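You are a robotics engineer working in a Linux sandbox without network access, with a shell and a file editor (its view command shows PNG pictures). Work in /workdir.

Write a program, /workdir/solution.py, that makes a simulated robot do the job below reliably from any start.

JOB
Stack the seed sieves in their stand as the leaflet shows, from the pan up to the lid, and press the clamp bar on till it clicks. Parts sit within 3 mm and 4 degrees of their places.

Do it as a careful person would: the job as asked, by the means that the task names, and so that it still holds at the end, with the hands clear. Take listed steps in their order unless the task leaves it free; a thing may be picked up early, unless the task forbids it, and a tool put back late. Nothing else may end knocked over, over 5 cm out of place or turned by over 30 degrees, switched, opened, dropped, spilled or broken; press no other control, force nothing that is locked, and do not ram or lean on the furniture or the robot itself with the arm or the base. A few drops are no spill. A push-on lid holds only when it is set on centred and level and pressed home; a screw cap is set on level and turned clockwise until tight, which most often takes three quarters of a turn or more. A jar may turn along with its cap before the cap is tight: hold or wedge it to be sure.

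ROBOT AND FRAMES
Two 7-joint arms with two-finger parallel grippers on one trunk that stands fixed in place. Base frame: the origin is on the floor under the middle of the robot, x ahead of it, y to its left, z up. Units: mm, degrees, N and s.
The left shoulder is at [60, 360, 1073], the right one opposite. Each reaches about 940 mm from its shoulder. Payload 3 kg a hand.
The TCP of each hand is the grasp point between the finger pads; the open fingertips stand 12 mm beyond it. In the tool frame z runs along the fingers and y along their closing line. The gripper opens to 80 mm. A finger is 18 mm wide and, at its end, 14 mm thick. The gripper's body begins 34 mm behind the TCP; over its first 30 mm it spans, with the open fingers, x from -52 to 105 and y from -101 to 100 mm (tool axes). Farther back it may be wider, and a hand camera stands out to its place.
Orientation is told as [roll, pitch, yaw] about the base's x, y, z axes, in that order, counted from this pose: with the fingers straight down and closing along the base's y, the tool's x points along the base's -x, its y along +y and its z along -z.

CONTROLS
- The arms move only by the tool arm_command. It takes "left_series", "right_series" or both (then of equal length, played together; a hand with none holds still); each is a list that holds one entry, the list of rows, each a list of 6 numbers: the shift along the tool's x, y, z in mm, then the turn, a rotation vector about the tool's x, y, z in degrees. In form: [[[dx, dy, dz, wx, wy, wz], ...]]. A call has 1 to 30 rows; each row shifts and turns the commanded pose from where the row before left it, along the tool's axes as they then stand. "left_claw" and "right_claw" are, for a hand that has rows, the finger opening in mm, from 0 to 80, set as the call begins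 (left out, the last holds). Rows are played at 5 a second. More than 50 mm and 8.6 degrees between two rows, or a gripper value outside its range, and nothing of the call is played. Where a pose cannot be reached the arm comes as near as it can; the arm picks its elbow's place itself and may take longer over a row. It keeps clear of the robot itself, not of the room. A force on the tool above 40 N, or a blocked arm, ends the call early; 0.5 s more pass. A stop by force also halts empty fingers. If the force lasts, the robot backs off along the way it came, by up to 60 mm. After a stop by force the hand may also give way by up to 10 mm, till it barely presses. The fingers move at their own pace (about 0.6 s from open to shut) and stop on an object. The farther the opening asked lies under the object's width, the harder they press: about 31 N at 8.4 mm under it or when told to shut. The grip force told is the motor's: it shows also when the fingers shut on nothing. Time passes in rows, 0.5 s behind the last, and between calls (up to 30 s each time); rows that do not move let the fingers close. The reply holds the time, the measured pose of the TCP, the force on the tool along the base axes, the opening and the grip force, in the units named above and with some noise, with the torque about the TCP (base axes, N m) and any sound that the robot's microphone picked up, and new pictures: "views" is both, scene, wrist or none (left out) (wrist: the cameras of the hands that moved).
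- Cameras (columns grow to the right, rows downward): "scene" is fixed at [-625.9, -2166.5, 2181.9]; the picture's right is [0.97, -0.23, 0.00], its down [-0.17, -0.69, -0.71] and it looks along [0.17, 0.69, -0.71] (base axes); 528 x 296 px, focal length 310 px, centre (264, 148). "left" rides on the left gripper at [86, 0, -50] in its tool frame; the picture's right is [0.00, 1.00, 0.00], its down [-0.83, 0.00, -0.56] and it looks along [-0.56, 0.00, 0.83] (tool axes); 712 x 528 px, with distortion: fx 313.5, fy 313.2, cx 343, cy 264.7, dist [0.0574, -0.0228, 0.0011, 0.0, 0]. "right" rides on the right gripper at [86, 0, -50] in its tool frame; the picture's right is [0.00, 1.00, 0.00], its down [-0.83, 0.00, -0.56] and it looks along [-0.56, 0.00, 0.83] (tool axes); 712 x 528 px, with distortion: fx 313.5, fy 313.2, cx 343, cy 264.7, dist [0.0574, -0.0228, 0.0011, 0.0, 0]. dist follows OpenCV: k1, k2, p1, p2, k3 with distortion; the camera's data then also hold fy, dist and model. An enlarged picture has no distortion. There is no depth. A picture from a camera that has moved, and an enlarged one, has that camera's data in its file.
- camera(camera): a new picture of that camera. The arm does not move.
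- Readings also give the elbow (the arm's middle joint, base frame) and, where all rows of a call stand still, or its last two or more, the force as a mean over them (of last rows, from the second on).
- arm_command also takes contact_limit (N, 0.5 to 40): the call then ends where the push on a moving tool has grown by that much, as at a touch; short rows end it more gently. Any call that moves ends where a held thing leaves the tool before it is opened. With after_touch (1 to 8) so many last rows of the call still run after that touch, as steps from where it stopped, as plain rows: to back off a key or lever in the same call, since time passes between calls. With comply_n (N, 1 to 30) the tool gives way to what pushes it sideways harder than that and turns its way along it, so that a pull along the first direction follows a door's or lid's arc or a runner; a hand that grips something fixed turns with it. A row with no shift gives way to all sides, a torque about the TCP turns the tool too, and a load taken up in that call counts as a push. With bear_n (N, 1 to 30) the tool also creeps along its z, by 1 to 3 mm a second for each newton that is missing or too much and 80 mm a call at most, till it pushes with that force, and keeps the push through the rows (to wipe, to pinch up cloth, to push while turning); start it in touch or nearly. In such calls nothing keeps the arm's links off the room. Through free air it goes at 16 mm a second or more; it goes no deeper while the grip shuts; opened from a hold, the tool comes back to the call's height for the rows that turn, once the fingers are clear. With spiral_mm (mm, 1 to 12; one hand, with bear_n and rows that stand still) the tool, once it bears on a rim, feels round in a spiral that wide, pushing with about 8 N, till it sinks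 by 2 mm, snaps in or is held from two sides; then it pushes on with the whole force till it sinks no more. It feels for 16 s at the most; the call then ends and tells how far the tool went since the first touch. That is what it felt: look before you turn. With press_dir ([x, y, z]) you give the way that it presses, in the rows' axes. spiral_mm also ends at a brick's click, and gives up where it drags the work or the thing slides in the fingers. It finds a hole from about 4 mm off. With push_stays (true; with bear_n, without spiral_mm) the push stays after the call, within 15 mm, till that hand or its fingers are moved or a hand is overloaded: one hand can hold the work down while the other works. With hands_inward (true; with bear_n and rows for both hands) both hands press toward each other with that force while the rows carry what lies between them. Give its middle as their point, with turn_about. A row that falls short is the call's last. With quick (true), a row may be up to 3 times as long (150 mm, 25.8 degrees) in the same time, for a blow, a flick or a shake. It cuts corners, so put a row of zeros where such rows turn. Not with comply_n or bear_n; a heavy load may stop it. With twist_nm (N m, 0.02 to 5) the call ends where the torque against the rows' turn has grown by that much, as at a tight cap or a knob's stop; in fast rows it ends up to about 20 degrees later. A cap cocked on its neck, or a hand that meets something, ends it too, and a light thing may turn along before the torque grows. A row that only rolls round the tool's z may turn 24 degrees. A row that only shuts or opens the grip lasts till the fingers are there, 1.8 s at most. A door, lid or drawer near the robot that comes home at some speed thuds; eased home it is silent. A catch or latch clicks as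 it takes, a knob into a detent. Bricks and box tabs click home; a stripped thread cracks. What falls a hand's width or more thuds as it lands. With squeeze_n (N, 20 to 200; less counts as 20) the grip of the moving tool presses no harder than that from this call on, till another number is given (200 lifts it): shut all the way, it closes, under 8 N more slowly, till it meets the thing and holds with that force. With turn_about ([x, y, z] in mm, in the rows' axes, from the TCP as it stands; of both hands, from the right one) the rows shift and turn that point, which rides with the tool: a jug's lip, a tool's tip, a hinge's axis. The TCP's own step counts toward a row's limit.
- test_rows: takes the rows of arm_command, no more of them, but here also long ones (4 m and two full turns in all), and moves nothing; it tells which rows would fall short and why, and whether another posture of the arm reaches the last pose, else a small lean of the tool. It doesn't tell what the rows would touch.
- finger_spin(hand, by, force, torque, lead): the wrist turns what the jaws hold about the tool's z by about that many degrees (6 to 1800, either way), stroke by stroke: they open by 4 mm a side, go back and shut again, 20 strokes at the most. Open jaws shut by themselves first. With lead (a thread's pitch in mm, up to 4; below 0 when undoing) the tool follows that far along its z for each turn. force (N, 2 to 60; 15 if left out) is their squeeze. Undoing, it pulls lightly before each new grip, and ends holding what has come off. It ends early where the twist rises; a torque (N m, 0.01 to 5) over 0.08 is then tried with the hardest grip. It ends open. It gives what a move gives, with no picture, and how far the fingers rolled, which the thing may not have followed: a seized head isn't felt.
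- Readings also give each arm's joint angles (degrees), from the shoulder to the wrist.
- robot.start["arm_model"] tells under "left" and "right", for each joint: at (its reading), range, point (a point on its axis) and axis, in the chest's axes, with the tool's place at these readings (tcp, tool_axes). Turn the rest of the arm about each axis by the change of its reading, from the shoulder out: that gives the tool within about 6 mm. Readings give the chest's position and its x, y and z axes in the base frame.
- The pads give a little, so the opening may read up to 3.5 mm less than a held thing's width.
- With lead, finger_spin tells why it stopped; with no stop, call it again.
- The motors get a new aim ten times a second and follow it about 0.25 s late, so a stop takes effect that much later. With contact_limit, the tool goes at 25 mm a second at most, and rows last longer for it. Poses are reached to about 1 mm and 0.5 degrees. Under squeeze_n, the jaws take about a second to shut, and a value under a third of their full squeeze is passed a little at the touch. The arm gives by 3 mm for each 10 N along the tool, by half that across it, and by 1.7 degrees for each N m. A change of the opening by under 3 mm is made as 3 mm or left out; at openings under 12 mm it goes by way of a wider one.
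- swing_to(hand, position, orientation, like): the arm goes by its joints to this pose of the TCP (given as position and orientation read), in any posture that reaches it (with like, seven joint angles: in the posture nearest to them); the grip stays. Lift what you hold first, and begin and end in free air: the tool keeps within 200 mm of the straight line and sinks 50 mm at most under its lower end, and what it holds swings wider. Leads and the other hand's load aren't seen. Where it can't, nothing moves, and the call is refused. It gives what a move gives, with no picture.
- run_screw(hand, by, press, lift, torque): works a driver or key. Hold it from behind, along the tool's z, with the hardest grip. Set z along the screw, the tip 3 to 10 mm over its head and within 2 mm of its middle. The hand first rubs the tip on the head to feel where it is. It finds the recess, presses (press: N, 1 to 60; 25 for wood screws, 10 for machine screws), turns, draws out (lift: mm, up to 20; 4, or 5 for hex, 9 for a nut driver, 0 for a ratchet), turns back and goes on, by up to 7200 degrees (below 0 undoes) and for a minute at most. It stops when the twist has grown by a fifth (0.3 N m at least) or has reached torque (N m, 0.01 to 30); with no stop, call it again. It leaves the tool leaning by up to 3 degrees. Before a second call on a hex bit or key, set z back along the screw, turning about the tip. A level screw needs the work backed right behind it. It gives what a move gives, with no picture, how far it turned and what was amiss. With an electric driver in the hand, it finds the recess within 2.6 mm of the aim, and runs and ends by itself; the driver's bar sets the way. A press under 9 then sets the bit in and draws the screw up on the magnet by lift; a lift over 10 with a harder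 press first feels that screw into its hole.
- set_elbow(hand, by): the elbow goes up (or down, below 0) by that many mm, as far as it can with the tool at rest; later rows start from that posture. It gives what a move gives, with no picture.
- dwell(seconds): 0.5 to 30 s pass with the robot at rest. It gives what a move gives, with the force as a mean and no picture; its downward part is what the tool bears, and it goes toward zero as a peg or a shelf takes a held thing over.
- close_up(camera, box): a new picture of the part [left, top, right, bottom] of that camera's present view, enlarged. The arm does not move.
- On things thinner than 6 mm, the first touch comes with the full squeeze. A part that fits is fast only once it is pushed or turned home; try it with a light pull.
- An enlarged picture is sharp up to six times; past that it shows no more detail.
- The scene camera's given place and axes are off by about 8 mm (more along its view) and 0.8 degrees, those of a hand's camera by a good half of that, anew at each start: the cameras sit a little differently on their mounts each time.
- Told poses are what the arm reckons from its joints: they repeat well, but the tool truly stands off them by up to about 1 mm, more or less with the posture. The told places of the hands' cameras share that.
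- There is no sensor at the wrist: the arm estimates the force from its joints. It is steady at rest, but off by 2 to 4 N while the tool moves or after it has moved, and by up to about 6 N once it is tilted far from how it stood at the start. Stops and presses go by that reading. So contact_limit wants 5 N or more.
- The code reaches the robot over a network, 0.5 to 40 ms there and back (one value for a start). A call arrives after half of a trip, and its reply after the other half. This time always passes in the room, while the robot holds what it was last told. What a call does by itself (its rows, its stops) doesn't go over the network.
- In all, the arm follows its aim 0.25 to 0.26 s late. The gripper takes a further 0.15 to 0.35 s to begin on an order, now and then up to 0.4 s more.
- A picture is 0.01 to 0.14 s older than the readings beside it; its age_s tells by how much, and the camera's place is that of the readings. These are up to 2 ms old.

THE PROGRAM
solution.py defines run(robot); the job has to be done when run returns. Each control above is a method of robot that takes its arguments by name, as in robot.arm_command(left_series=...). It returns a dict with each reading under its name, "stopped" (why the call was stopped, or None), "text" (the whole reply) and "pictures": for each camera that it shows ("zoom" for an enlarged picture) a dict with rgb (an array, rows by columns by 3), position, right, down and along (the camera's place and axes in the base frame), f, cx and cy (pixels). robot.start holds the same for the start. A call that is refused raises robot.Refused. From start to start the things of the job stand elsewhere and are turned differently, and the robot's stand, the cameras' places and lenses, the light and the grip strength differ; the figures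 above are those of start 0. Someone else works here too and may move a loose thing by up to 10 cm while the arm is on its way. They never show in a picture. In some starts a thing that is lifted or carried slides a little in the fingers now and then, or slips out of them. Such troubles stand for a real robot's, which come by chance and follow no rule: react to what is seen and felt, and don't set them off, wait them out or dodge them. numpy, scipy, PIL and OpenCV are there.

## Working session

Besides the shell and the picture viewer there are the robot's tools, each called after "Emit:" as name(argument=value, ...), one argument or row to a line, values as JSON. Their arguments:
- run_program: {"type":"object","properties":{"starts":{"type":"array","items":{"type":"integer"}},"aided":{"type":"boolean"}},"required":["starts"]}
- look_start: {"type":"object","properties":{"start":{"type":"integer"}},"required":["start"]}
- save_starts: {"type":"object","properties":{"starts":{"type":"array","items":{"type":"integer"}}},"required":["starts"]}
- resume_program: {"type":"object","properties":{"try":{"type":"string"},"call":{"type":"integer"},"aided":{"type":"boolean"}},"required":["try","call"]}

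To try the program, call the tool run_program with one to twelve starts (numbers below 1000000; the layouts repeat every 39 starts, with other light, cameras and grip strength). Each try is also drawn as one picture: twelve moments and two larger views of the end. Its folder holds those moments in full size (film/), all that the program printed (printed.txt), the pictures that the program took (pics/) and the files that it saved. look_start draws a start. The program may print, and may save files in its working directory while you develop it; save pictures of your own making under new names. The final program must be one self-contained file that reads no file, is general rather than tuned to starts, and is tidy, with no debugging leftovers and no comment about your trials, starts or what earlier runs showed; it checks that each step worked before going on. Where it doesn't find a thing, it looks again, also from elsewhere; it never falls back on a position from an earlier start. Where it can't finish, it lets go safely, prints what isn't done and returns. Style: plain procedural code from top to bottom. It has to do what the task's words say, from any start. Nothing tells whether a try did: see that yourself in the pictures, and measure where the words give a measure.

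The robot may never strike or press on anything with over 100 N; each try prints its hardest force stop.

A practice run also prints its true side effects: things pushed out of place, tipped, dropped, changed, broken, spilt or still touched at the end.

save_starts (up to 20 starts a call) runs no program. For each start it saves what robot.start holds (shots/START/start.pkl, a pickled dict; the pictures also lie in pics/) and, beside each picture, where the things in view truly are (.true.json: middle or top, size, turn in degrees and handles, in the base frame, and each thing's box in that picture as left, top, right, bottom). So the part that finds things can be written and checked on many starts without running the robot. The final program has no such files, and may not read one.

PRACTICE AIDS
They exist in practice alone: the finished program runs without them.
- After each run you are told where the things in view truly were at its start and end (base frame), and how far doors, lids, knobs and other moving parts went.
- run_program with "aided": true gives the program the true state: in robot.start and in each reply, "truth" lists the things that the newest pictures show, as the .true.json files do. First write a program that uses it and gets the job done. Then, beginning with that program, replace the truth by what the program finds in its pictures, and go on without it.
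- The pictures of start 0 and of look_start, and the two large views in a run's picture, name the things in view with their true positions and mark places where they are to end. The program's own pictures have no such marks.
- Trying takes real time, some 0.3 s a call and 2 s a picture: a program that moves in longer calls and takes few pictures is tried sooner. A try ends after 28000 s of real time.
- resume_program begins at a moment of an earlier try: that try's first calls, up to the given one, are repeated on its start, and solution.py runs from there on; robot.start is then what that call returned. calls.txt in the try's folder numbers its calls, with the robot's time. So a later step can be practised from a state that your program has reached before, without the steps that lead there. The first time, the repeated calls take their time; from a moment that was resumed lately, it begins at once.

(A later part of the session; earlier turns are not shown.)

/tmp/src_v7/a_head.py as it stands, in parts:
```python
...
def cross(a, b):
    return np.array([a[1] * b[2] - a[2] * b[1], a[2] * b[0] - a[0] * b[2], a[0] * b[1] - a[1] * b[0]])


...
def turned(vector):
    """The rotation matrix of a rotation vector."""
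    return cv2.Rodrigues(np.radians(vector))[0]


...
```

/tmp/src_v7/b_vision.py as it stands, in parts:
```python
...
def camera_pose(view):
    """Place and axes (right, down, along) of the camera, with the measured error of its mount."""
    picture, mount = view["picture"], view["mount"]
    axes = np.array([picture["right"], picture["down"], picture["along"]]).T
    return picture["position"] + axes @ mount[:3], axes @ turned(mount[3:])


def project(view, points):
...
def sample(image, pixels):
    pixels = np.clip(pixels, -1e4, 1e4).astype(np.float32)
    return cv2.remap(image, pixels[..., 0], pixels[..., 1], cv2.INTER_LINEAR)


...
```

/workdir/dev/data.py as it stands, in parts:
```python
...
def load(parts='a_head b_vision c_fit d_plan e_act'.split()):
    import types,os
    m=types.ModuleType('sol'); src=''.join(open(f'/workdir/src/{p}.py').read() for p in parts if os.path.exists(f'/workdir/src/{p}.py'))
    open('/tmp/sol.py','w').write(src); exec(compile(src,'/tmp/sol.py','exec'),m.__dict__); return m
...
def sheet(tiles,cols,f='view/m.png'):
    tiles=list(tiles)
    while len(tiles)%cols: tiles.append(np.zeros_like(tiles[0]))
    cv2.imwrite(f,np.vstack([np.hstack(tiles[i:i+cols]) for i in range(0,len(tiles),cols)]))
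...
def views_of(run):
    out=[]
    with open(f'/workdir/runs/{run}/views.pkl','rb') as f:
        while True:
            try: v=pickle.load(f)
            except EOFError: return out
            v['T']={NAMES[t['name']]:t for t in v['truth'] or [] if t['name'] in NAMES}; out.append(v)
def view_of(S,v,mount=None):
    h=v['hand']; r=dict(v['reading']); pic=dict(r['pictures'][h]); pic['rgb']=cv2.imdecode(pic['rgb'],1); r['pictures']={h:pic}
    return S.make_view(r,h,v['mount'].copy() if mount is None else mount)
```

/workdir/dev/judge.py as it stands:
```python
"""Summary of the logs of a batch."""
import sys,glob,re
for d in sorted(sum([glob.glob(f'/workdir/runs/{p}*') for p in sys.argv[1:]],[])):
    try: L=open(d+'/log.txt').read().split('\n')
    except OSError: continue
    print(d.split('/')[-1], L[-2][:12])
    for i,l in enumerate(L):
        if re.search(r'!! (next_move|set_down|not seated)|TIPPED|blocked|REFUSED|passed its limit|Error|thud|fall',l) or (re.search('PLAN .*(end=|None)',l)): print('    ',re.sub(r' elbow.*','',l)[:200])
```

Emit:
run_program(
  starts=[273,274,275,276,277,278,279,280,281,282,283,284],
  aided=false,
)

```text
start 273: the program ran to its end; ended at 538 s after 239 calls; force stops 0; side effects: none; picture: runs/031_start273/film.png
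truly, at the start (base frame, mm): sieve stand middle [797.0, -87.0, 832.0], turned -12.0 degrees; seed pan middle [725.0, -237.0, 753.0], turned -8.0 degrees; blue sieve middle [614.0, 112.0, 753.0], turned -47.0 degrees; green sieve middle [727.0, 34.0, 753.0], turned -103.0 degrees; yellow sieve middle [642.0, 202.0, 753.0], turned -9.0 degrees; orange sieve middle [633.0, 7.0, 753.0], turned 81.0 degrees; red sieve middle [630.0, -142.0, 753.0], turned 138.0 degrees; sieve lid middle [678.0, -348.0, 753.0], turned 83.0 degrees; clamp bar middle [844.0, -258.0, 746.0], turned 99.0 degrees
truly, at the end (base frame, mm): sieve stand middle [797.0, -87.0, 832.0], turned -12.0 degrees; seed pan middle [798.0, -87.0, 767.0], turned -12.0 degrees; blue sieve middle [798.0, -87.0, 788.0], turned -12.0 degrees; green sieve middle [797.0, -86.0, 809.0], turned -11.0 degrees; yellow sieve middle [797.0, -87.0, 830.0], turned -12.0 degrees; orange sieve middle [797.0, -86.0, 851.0], turned -11.0 degrees; red sieve middle [798.0, -86.0, 872.0], turned -12.0 degrees; sieve lid middle [797.0, -87.0, 893.0], turned 83.0 degrees; clamp bar middle [797.0, -87.0, 913.0], turned 168.0 degrees
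pan: it slipped out of the fingers
The sieves are stacked and the bar has clicked home.

start 274: the program ran to its end; ended at 691 s after 291 calls; force stops 0; side effects: none; picture: runs/031_start274/film.png
truly, at the start (base frame, mm): sieve stand middle [525.0, -7.0, 832.0], turned -180.0 degrees; seed pan middle [495.0, 125.0, 753.0], turned -140.0 degrees; blue sieve middle [675.0, 87.0, 753.0], turned 180.0 degrees; green sieve middle [593.0, 145.0, 753.0], turned -106.0 degrees; yellow sieve middle [859.0, 17.0, 753.0], turned 10.0 degrees; orange sieve middle [756.0, -93.0, 753.0], turned -114.0 degrees; red sieve middle [773.0, 128.0, 753.0], turned 122.0 degrees; sieve lid middle [693.0, 5.0, 753.0], turned -160.0 degrees; clamp bar middle [388.0, 13.0, 746.0], turned -100.0 degrees; leaflet middle [596.0, -312.0, 873.0], turned 172.0 degrees
truly, at the end (base frame, mm): sieve stand middle [525.0, -7.0, 832.0], turned -180.0 degrees; seed pan middle [525.0, -7.0, 767.0], turned -143.0 degrees; blue sieve middle [525.0, -7.0, 788.0], turned -180.0 degrees; green sieve middle [526.0, -7.0, 809.0], turned -180.0 degrees; yellow sieve middle [525.0, -7.0, 830.0], turned -180.0 degrees; orange sieve middle [525.0, -8.0, 851.0], turned -180.0 degrees; red sieve middle [526.0, -7.0, 872.0], turned 180.0 degrees; sieve lid middle [526.0, -6.0, 893.0], turned -159.0 degrees; clamp bar middle [525.0, -7.0, 913.0], turned -180.0 degrees
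yellow: it is not where it was
The sieves are stacked and the bar has clicked home.

start 275: the program ran to its end; ended at 564 s after 252 calls; force stops 0; side effects: none; picture: runs/031_start275/film.png
truly, at the start (base frame, mm): sieve stand middle [581.0, -49.0, 832.0], turned -90.0 degrees; seed pan middle [436.0, -11.0, 753.0], turned 76.0 degrees; blue sieve middle [728.0, -138.0, 753.0], turned -110.0 degrees; green sieve middle [324.0, 83.0, 753.0], turned -47.0 degrees; yellow sieve middle [724.0, -41.0, 753.0], turned -83.0 degrees; orange sieve middle [708.0, 114.0, 753.0], turned -57.0 degrees; red sieve middle [850.0, 106.0, 753.0], turned 60.0 degrees; sieve lid middle [474.0, 109.0, 753.0], turned -33.0 degrees; clamp bar middle [348.0, -114.0, 746.0], turned -2.0 degrees; leaflet middle [496.0, -302.0, 873.0], turned 176.0 degrees
truly, at the end (base frame, mm): sieve stand middle [581.0, -49.0, 832.0], turned -90.0 degrees; seed pan middle [582.0, -49.0, 767.0], turned 79.0 degrees; blue sieve middle [582.0, -49.0, 788.0], turned -91.0 degrees; green sieve middle [582.0, -49.0, 809.0], turned -90.0 degrees; yellow sieve middle [582.0, -50.0, 830.0], turned -90.0 degrees; orange sieve middle [583.0, -50.0, 851.0], turned -91.0 degrees; red sieve middle [583.0, -49.0, 872.0], turned -91.0 degrees; sieve lid middle [582.0, -49.0, 893.0], turned -33.0 degrees; clamp bar middle [581.0, -49.0, 913.0], turned -90.0 degrees
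The sieves are stacked and the bar has clicked home.

start 276: the program ran to its end; ended at 536 s after 243 calls; force stops 0; side effects: none; picture: runs/031_start276/film.png
truly, at the start (base frame, mm): sieve stand middle [306.0, -7.0, 832.0], turned -87.0 degrees; seed pan middle [562.0, -119.0, 753.0], turned -1.0 degrees; blue sieve middle [704.0, 137.0, 753.0], turned 90.0 degrees; green sieve middle [347.0, 137.0, 753.0], turned -60.0 degrees; yellow sieve middle [857.0, 55.0, 753.0], turned 75.0 degrees; orange sieve middle [668.0, -82.0, 753.0], turned 84.0 degrees; red sieve middle [452.0, -7.0, 753.0], turned 129.0 degrees; sieve lid middle [584.0, 102.0, 753.0], turned 104.0 degrees; clamp bar middle [423.0, -148.0, 746.0], turned 19.0 degrees; leaflet middle [526.0, -322.0, 873.0], turned 175.0 degrees
truly, at the end (base frame, mm): sieve stand middle [306.0, -7.0, 832.0], turned -87.0 degrees; seed pan middle [307.0, -8.0, 767.0], turned -1.0 degrees; blue sieve middle [307.0, -8.0, 788.0], turned -87.0 degrees; green sieve middle [307.0, -8.0, 809.0], turned -87.0 degrees; yellow sieve middle [306.0, -7.0, 830.0], turned -87.0 degrees; orange sieve middle [307.0, -7.0, 851.0], turned -87.0 degrees; red sieve middle [306.0, -7.0, 872.0], turned -86.0 degrees; sieve lid middle [306.0, -7.0, 893.0], turned 106.0 degrees; clamp bar middle [306.0, -7.0, 913.0], turned 93.0 degrees
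lid: it is not where it was
The sieves are stacked and the bar has clicked home.

start 277: the program ran to its end; ended at 521 s after 235 calls; force stops 0; side effects: none; picture: runs/031_start277/film.png
truly, at the start (base frame, mm): sieve stand middle [610.0, -65.0, 832.0], turned 175.0 degrees; seed pan middle [445.0, -30.0, 753.0], turned -98.0 degrees; blue sieve middle [548.0, -176.0, 753.0], turned -153.0 degrees; green sieve middle [652.0, -198.0, 753.0], turned 108.0 degrees; yellow sieve middle [787.0, -29.0, 753.0], turned 61.0 degrees; orange sieve middle [798.0, -135.0, 753.0], turned -89.0 degrees; red sieve middle [799.0, 73.0, 753.0], turned 68.0 degrees; sieve lid middle [526.0, 39.0, 753.0], turned -177.0 degrees; clamp bar middle [399.0, -114.0, 746.0], turned -20.0 degrees; leaflet middle [577.0, -381.0, 873.0], turned 171.0 degrees
truly, at the end (base frame, mm): sieve stand middle [610.0, -65.0, 832.0], turned 175.0 degrees; seed pan middle [610.0, -65.0, 767.0], turned -99.0 degrees; blue sieve middle [610.0, -66.0, 788.0], turned -4.0 degrees; green sieve middle [610.0, -65.0, 809.0], turned -4.0 degrees; yellow sieve middle [610.0, -65.0, 830.0], turned -5.0 degrees; orange sieve middle [610.0, -65.0, 851.0], turned -5.0 degrees; red sieve middle [610.0, -65.0, 872.0], turned -5.0 degrees; sieve lid middle [610.0, -65.0, 893.0], turned -177.0 degrees; clamp bar middle [610.0, -65.0, 913.0], turned -5.0 degrees
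The sieves are stacked and the bar has clicked home.

start 278: the program ran to its end; ended at 613 s after 263 calls; force stops 1, the hardest at 40 N; side effects: none; picture: runs/031_start278/film.png
truly, at the start (base frame, mm): sieve stand middle [505.0, 19.0, 832.0], turned 175.0 degrees; seed pan middle [344.0, -53.0, 753.0], turned 23.0 degrees; blue sieve middle [782.0, 108.0, 753.0], turned -69.0 degrees; green sieve middle [491.0, -135.0, 753.0], turned -147.0 degrees; yellow sieve middle [880.0, -89.0, 753.0], turned -97.0 degrees; orange sieve middle [584.0, 130.0, 753.0], turned -70.0 degrees; red sieve middle [668.0, 28.0, 753.0], turned -150.0 degrees; sieve lid middle [330.0, -145.0, 753.0], turned 104.0 degrees; clamp bar middle [651.0, -141.0, 746.0], turned 16.0 degrees; leaflet middle [632.0, -311.0, 873.0], turned -174.0 degrees
truly, at the end (base frame, mm): sieve stand middle [505.0, 19.0, 832.0], turned 175.0 degrees; seed pan middle [505.0, 19.0, 767.0], turned 21.0 degrees; blue sieve middle [505.0, 20.0, 788.0], turned -4.0 degrees; green sieve middle [506.0, 20.0, 809.0], turned -4.0 degrees; yellow sieve middle [506.0, 21.0, 830.0], turned -4.0 degrees; orange sieve middle [505.0, 20.0, 851.0], turned -4.0 degrees; red sieve middle [505.0, 19.0, 872.0], turned -5.0 degrees; sieve lid middle [505.0, 18.0, 893.0], turned 105.0 degrees; clamp bar middle [505.0, 19.0, 913.0], turned -5.0 degrees
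The sieves are stacked and the bar has clicked home.

start 279: the program ran to its end; ended at 515 s after 230 calls; force stops 0; side effects: none; picture: runs/031_start279/film.png
truly, at the start (base frame, mm): sieve stand middle [607.0, 44.0, 832.0], turned -6.0 degrees; seed pan middle [651.0, 171.0, 753.0], turned -15.0 degrees; blue sieve middle [417.0, 108.0, 753.0], turned -115.0 degrees; green sieve middle [310.0, 2.0, 753.0], turned -72.0 degrees; yellow sieve middle [845.0, -142.0, 753.0], turned 82.0 degrees; orange sieve middle [475.0, -49.0, 753.0], turned 173.0 degrees; red sieve middle [744.0, -32.0, 753.0], turned -165.0 degrees; sieve lid middle [775.0, 97.0, 753.0], turned 95.0 degrees; leaflet middle [566.0, -334.0, 873.0], turned -173.0 degrees
truly, at the end (base frame, mm): sieve stand middle [607.0, 44.0, 832.0], turned -6.0 degrees; seed pan middle [607.0, 44.0, 767.0], turned -14.0 degrees; blue sieve middle [607.0, 43.0, 788.0], turned -6.0 degrees; green sieve middle [608.0, 44.0, 809.0], turned -6.0 degrees; yellow sieve middle [608.0, 45.0, 830.0], turned -6.0 degrees; orange sieve middle [607.0, 44.0, 851.0], turned -6.0 degrees; red sieve middle [608.0, 44.0, 872.0], turned -5.0 degrees; sieve lid middle [608.0, 43.0, 893.0], turned 95.0 degrees; clamp bar middle [607.0, 44.0, 913.0], turned -6.0 degrees
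The sieves are stacked and the bar has clicked home.

start 280: the program ran to its end; ended at 561 s after 258 calls; force stops 0; side effects: none; picture: runs/031_start280/film.png
truly, at the start (base frame, mm): sieve stand middle [441.0, 77.0, 832.0], turned -78.0 degrees; seed pan middle [304.0, 10.0, 753.0], turned 31.0 degrees; blue sieve middle [630.0, 148.0, 753.0], turned 62.0 degrees; green sieve middle [365.0, -105.0, 753.0], turned 84.0 degrees; yellow sieve middle [833.0, -49.0, 753.0], turned 58.0 degrees; orange sieve middle [663.0, -100.0, 753.0], turned -135.0 degrees; red sieve middle [762.0, 48.0, 753.0], turned 92.0 degrees; sieve lid middle [485.0, -115.0, 753.0], turned 39.0 degrees; clamp bar middle [564.0, 10.0, 746.0], turned -96.0 degrees; leaflet middle [638.0, -297.0, 873.0], turned 177.0 degrees
truly, at the end (base frame, mm): sieve stand middle [441.0, 77.0, 832.0], turned -78.0 degrees; seed pan middle [440.0, 78.0, 767.0], turned 30.0 degrees; blue sieve middle [440.0, 78.0, 788.0], turned -79.0 degrees; green sieve middle [440.0, 78.0, 809.0], turned -79.0 degrees; yellow sieve middle [440.0, 79.0, 830.0], turned -79.0 degrees; orange sieve middle [441.0, 78.0, 851.0], turned -79.0 degrees; red sieve middle [441.0, 78.0, 872.0], turned -78.0 degrees; sieve lid middle [441.0, 78.0, 893.0], turned 38.0 degrees; clamp bar middle [441.0, 77.0, 913.0], turned -78.0 degrees
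The sieves are stacked and the bar has clicked home.

start 281: the program ran to its end; ended at 614 s after 263 calls; force stops 0; side effects: none; picture: runs/031_start281/film.png
truly, at the start (base frame, mm): sieve stand middle [588.0, -59.0, 832.0], turned -174.0 degrees; seed pan middle [400.0, -62.0, 753.0], turned 64.0 degrees; blue sieve middle [531.0, 73.0, 753.0], turned -49.0 degrees; green sieve middle [343.0, 85.0, 753.0], turned -11.0 degrees; yellow sieve middle [888.0, -175.0, 753.0], turned 124.0 degrees; orange sieve middle [730.0, 2.0, 753.0], turned -98.0 degrees; red sieve middle [744.0, -118.0, 753.0], turned 60.0 degrees; sieve lid middle [790.0, 84.0, 753.0], turned 95.0 degrees; clamp bar middle [477.0, -178.0, 746.0], turned 26.0 degrees; leaflet middle [566.0, -350.0, 873.0], turned -179.0 degrees
truly, at the end (base frame, mm): sieve stand middle [588.0, -59.0, 832.0], turned -174.0 degrees; seed pan middle [588.0, -59.0, 767.0], turned 71.0 degrees; blue sieve middle [588.0, -59.0, 788.0], turned -173.0 degrees; green sieve middle [588.0, -59.0, 809.0], turned -173.0 degrees; yellow sieve middle [588.0, -60.0, 830.0], turned -173.0 degrees; orange sieve middle [588.0, -60.0, 851.0], turned -173.0 degrees; red sieve middle [587.0, -60.0, 872.0], turned -173.0 degrees; sieve lid middle [588.0, -59.0, 893.0], turned 98.0 degrees; clamp bar middle [588.0, -59.0, 913.0], turned 6.0 degrees
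The sieves are stacked and the bar has clicked home.

start 282: the program ran to its end; ended at 473 s after 221 calls; force stops 0; side effects: none; picture: runs/031_start282/film.png
truly, at the start (base frame, mm): sieve stand middle [556.0, -125.0, 832.0], turned 169.0 degrees; seed pan middle [298.0, -1.0, 753.0], turned 160.0 degrees; blue sieve middle [409.0, 35.0, 753.0], turned -8.0 degrees; green sieve middle [361.0, -240.0, 753.0], turned -98.0 degrees; yellow sieve middle [734.0, -182.0, 753.0], turned 174.0 degrees; orange sieve middle [778.0, 82.0, 753.0], turned -129.0 degrees; red sieve middle [797.0, -92.0, 753.0], turned -122.0 degrees; sieve lid middle [649.0, 16.0, 753.0], turned -162.0 degrees; clamp bar middle [518.0, -229.0, 746.0], turned -10.0 degrees; leaflet middle [525.0, -418.0, 873.0], turned 176.0 degrees
truly, at the end (base frame, mm): sieve stand middle [556.0, -125.0, 832.0], turned 169.0 degrees; seed pan middle [557.0, -124.0, 767.0], turned 162.0 degrees; blue sieve middle [557.0, -125.0, 788.0], turned -11.0 degrees; green sieve middle [557.0, -125.0, 809.0], turned -11.0 degrees; yellow sieve middle [557.0, -124.0, 830.0], turned -10.0 degrees; orange sieve middle [558.0, -124.0, 851.0], turned -11.0 degrees; red sieve middle [557.0, -124.0, 872.0], turned -11.0 degrees; sieve lid middle [557.0, -124.0, 893.0], turned -162.0 degrees; clamp bar middle [556.0, -125.0, 913.0], turned -11.0 degrees
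The sieves are stacked and the bar has clicked home.

start 283: the program ran to its end; ended at 676 s after 270 calls; force stops 0; side effects: none; picture: runs/031_start283/film.png
truly, at the start (base frame, mm): sieve stand middle [621.0, 10.0, 832.0], turned -175.0 degrees; seed pan middle [699.0, -100.0, 753.0], turned 7.0 degrees; blue sieve middle [830.0, -24.0, 753.0], turned -57.0 degrees; green sieve middle [480.0, 39.0, 753.0], turned -66.0 degrees; yellow sieve middle [810.0, -126.0, 753.0], turned -3.0 degrees; orange sieve middle [886.0, 82.0, 753.0], turned -109.0 degrees; red sieve middle [766.0, 89.0, 753.0], turned -140.0 degrees; sieve lid middle [415.0, 141.0, 753.0], turned -25.0 degrees; clamp bar middle [455.0, -78.0, 746.0], turned 174.0 degrees; leaflet middle [615.0, -313.0, 873.0], turned -179.0 degrees
truly, at the end (base frame, mm): sieve stand middle [621.0, 10.0, 832.0], turned -175.0 degrees; seed pan middle [621.0, 11.0, 767.0], turned 5.0 degrees; blue sieve middle [621.0, 11.0, 788.0], turned -175.0 degrees; green sieve middle [621.0, 12.0, 809.0], turned -174.0 degrees; yellow sieve middle [622.0, 11.0, 830.0], turned -175.0 degrees; orange sieve middle [621.0, 11.0, 851.0], turned -175.0 degrees; red sieve middle [622.0, 10.0, 872.0], turned -174.0 degrees; sieve lid middle [622.0, 11.0, 893.0], turned -25.0 degrees; clamp bar middle [621.0, 10.0, 913.0], turned -175.0 degrees
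orange: it is not where it was
The sieves are stacked and the bar has clicked home.

start 284: the program ran to its end; ended at 679 s after 261 calls; force stops 0; side effects: none; picture: runs/031_start284/film.png
truly, at the start (base frame, mm): sieve stand middle [489.0, -91.0, 832.0], turned 2.0 degrees; seed pan middle [494.0, 37.0, 753.0], turned 20.0 degrees; blue sieve middle [659.0, -61.0, 753.0], turned 26.0 degrees; green sieve middle [333.0, -152.0, 753.0], turned 178.0 degrees; yellow sieve middle [874.0, -45.0, 753.0], turned -90.0 degrees; orange sieve middle [687.0, -179.0, 753.0], turned 161.0 degrees; red sieve middle [651.0, 34.0, 753.0], turned 97.0 degrees; sieve lid middle [380.0, 93.0, 753.0], turned 58.0 degrees; clamp bar middle [509.0, -193.0, 746.0], turned -165.0 degrees; leaflet middle [481.0, -347.0, 873.0], turned 178.0 degrees
truly, at the end (base frame, mm): sieve stand middle [489.0, -91.0, 832.0], turned 2.0 degrees; seed pan middle [490.0, -91.0, 767.0], turned 19.0 degrees; blue sieve middle [489.0, -91.0, 788.0], turned -178.0 degrees; green sieve middle [489.0, -91.0, 809.0], turned -178.0 degrees; yellow sieve middle [489.0, -91.0, 830.0], turned -179.0 degrees; orange sieve middle [489.0, -91.0, 851.0], turned -178.0 degrees; red sieve middle [489.0, -91.0, 872.0], turned -178.0 degrees; sieve lid middle [488.0, -91.0, 893.0], turned 58.0 degrees; clamp bar middle [489.0, -91.0, 913.0], turned -178.0 degrees
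The sieves are stacked and the bar has clicked home.
```

```bash
cd /workdir && python3 dev/judge.py 031; ls -t view | head -60 | tr '\n' ' '; ls runs/031_start284/film
```

```text
031_start273  538.5 END
       86.6 !! next_move it slipped out of the fingers
031_start274  690.7 END
      269.2 TIPPED yellow [303.8 -155.0 747.9] up [-2.9 1.4 9.5] merit 0.12 raised 0.00 1 
      269.2 !! next_move it is not where it was
      530.9 PLAN bar {hand=left yaw=155.57 pitch=0.00 point=[376.6 -84.5 755.5] end=[379.6 -66.8 755.5] opening=0.00} 3.66
      551.1 PLAN bar {hand=left yaw=155.46 pitch=0.00 point=[376.6 -83.8 755.5] end=[379.6 -66.1 755.5] opening=0.00} 3.30
031_start275  563.6 END
      402.1 PLAN bar {hand=left yaw=133.07 pitch=0.00 point=[447.2 -113.8 755.5] end=[429.2 -113.2 755.5] opening=0.00} 2.82
      423.5 PLAN bar {hand=left yaw=133.24 pitch=0.00 point=[445.7 -114.2 755.5] end=[427.7 -113.7 755.5] opening=0.00} 2.80
031_start276  536.1 END
      381.5 TIPPED lid [585.3 94.2 748.8] up [1.9 2.7 9.5] merit 0.09 raised 0.00 1 
      381.5 !! next_move it is not where it was
031_start277  521.2 END
031_start278  613.4 END
      467.4 PLAN bar {hand=right yaw=285.93 pitch=0.00 point=[664.4 -165.9 755.5] end=[656.8 -139.0 755.5] opening=0.00} 2.18
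      483.8 PLAN bar {hand=right yaw=286.02 pitch=0.00 point=[665.0 -166.0 755.5] end=[657.3 -139.1 755.5] opening=0.00} 2.18
      602.6       #259 l 28 {contact_limit=32.00} -> [506.7 18.6 919.6] [0.1 0.4 174.7] F [-4.2 -0.4 0.0] w 21.50 stopped in row 21 (left hand): the force on the tool passed its limit at 40 N (the reading 
031_start279  514.5 END
031_start280  560.9 END
      409.9 PLAN bar {hand=right yaw=83.98 pitch=0.00 point=[554.3 -80.1 755.5] end=[556.2 -62.2 755.5] opening=0.00} 2.78
      427.3 PLAN bar {hand=right yaw=84.07 pitch=0.00 point=[554.3 -80.1 755.5] end=[556.2 -62.2 755.5] opening=0.00} 2.66
031_start281  613.7 END
      464.5 PLAN bar {hand=left yaw=266.52 pitch=0.00 point=[498.9 -204.4 755.5] end=[490.9 -188.3 755.5] opening=0.00} 2.68
      481.2 PLAN bar {hand=left yaw=266.40 pitch=0.00 point=[499.3 -204.4 755.5] end=[491.3 -188.3 755.5] opening=0.00} 2.75
031_start282  472.8 END
031_start283  676.3 END
      463.2 TIPPED orange [602.4 -115.6 751.4] up [3.8 -1.9 9.1] merit 0.08 raised 0.00 1 
      463.2 !! next_move it is not where it was
031_start284  679.4 END
      468.0 PLAN bar {hand=right yaw=90.45 pitch=0.00 point=[414.5 -217.7 755.5] end=[470.4 -202.3 755.5] opening=0.00} 73.81
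      513.0 PLAN bar {hand=right yaw=90.42 pitch=0.00 point=[415.4 -218.1 755.5] end=[471.3 -202.6 755.5] opening=0.00} 75.78
m.png m2.png m1.png m3.png a.png layouts1.png layouts0.png 00_0s.png
01_25s.png
02_79s.png
03_99s.png
04_130s.png
05_173s.png
06_224s.png
07_296s.png
08_370s.png
09_437s.png
10_576s.png
11_679s.png
```

View /workdir/runs/031_start284/film.png

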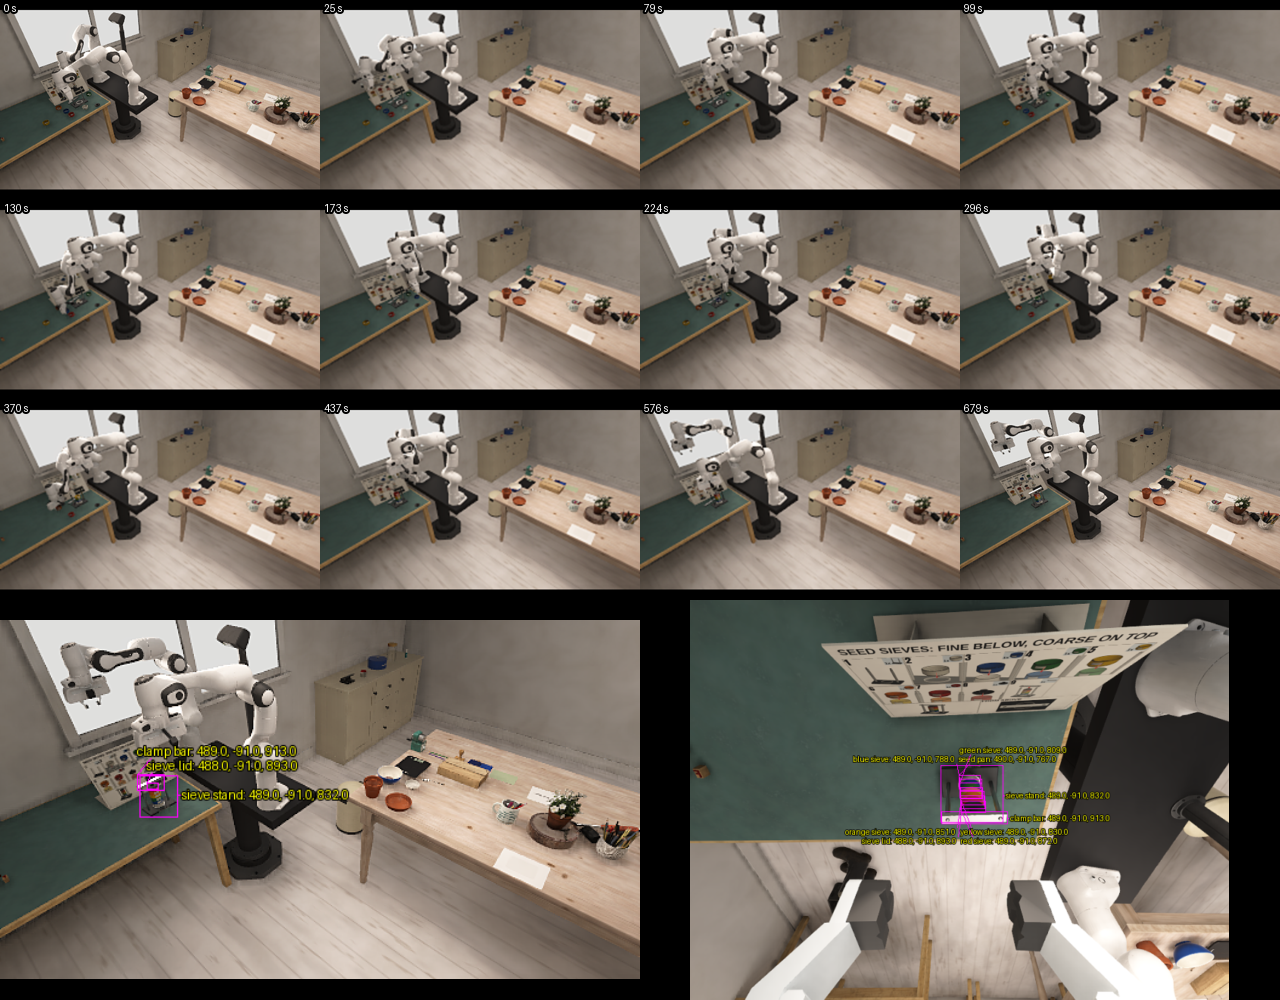

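```bash
cd /workdir && cat > /tmp/a.py <<'EOF'
import sys; sys.path.insert(0,'dev')
from data import *
import os
S=load(); seen={}
for run in sorted(os.listdir('runs'),reverse=True):
    lay=int(run.split('start')[1])%39
    if lay in seen or not glob.glob(f'runs/{run}/survey*.pkl') or not os.path.exists(f'runs/{run}/views.pkl'): continue
    L=pickle.load(open(sorted(glob.glob(f'runs/{run}/survey*.pkl'))[0],'rb'))['places']['leaflet']
    ax=S.turned(S.UP*L['yaw'])
    if ax[1,1]<0: ax=ax@S.turned(S.UP*180)
    W,H=420,280
    u,v=np.meshgrid(np.linspace(210,-210,W),np.linspace(1,0,H))
    best=None
    for w in views_of(run)[:6]:
        view=view_of(S,w)
        P=L['centre']+np.stack([u,96*(1-v),265*v],-1)@ax.T
        px=S.project(view,P); fr=S.sample(view['maps']['free'],px)
        ok=fr[v>0.25].mean()*np.sqrt(np.abs(np.cross(np.gradient(px,axis=0),np.gradient(px,axis=1))).mean().clip(0,0.6))*((S.camera_pose(view)[0]-P[H//2,W//2])@ax[:,1]>0)
        if best is None or ok>best[0]: best=(ok,S.sample(view['picture']['rgb'][...,::-1].copy(),px))
    im=best[1]; cv2.putText(im,str(lay),(5,H-8),0,0.8,(255,0,255),2); seen[lay]=cv2.resize(im,(300,200),interpolation=cv2.INTER_AREA)
sheet([seen[k] for k in sorted(seen)],6); print(len(seen))
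EOF
python3 /tmp/a.py 2>&1 | grep -v -i deprec | tail -3
```

```text
  ok=fr[v>0.25].mean()*np.sqrt(np.abs(np.cross(np.gradient(px,axis=0),np.gradient(px,axis=1))).mean().clip(0,0.6))*((S.camera_pose(view)[0]-P[H//2,W//2])@ax[:,1]>0)
39
```

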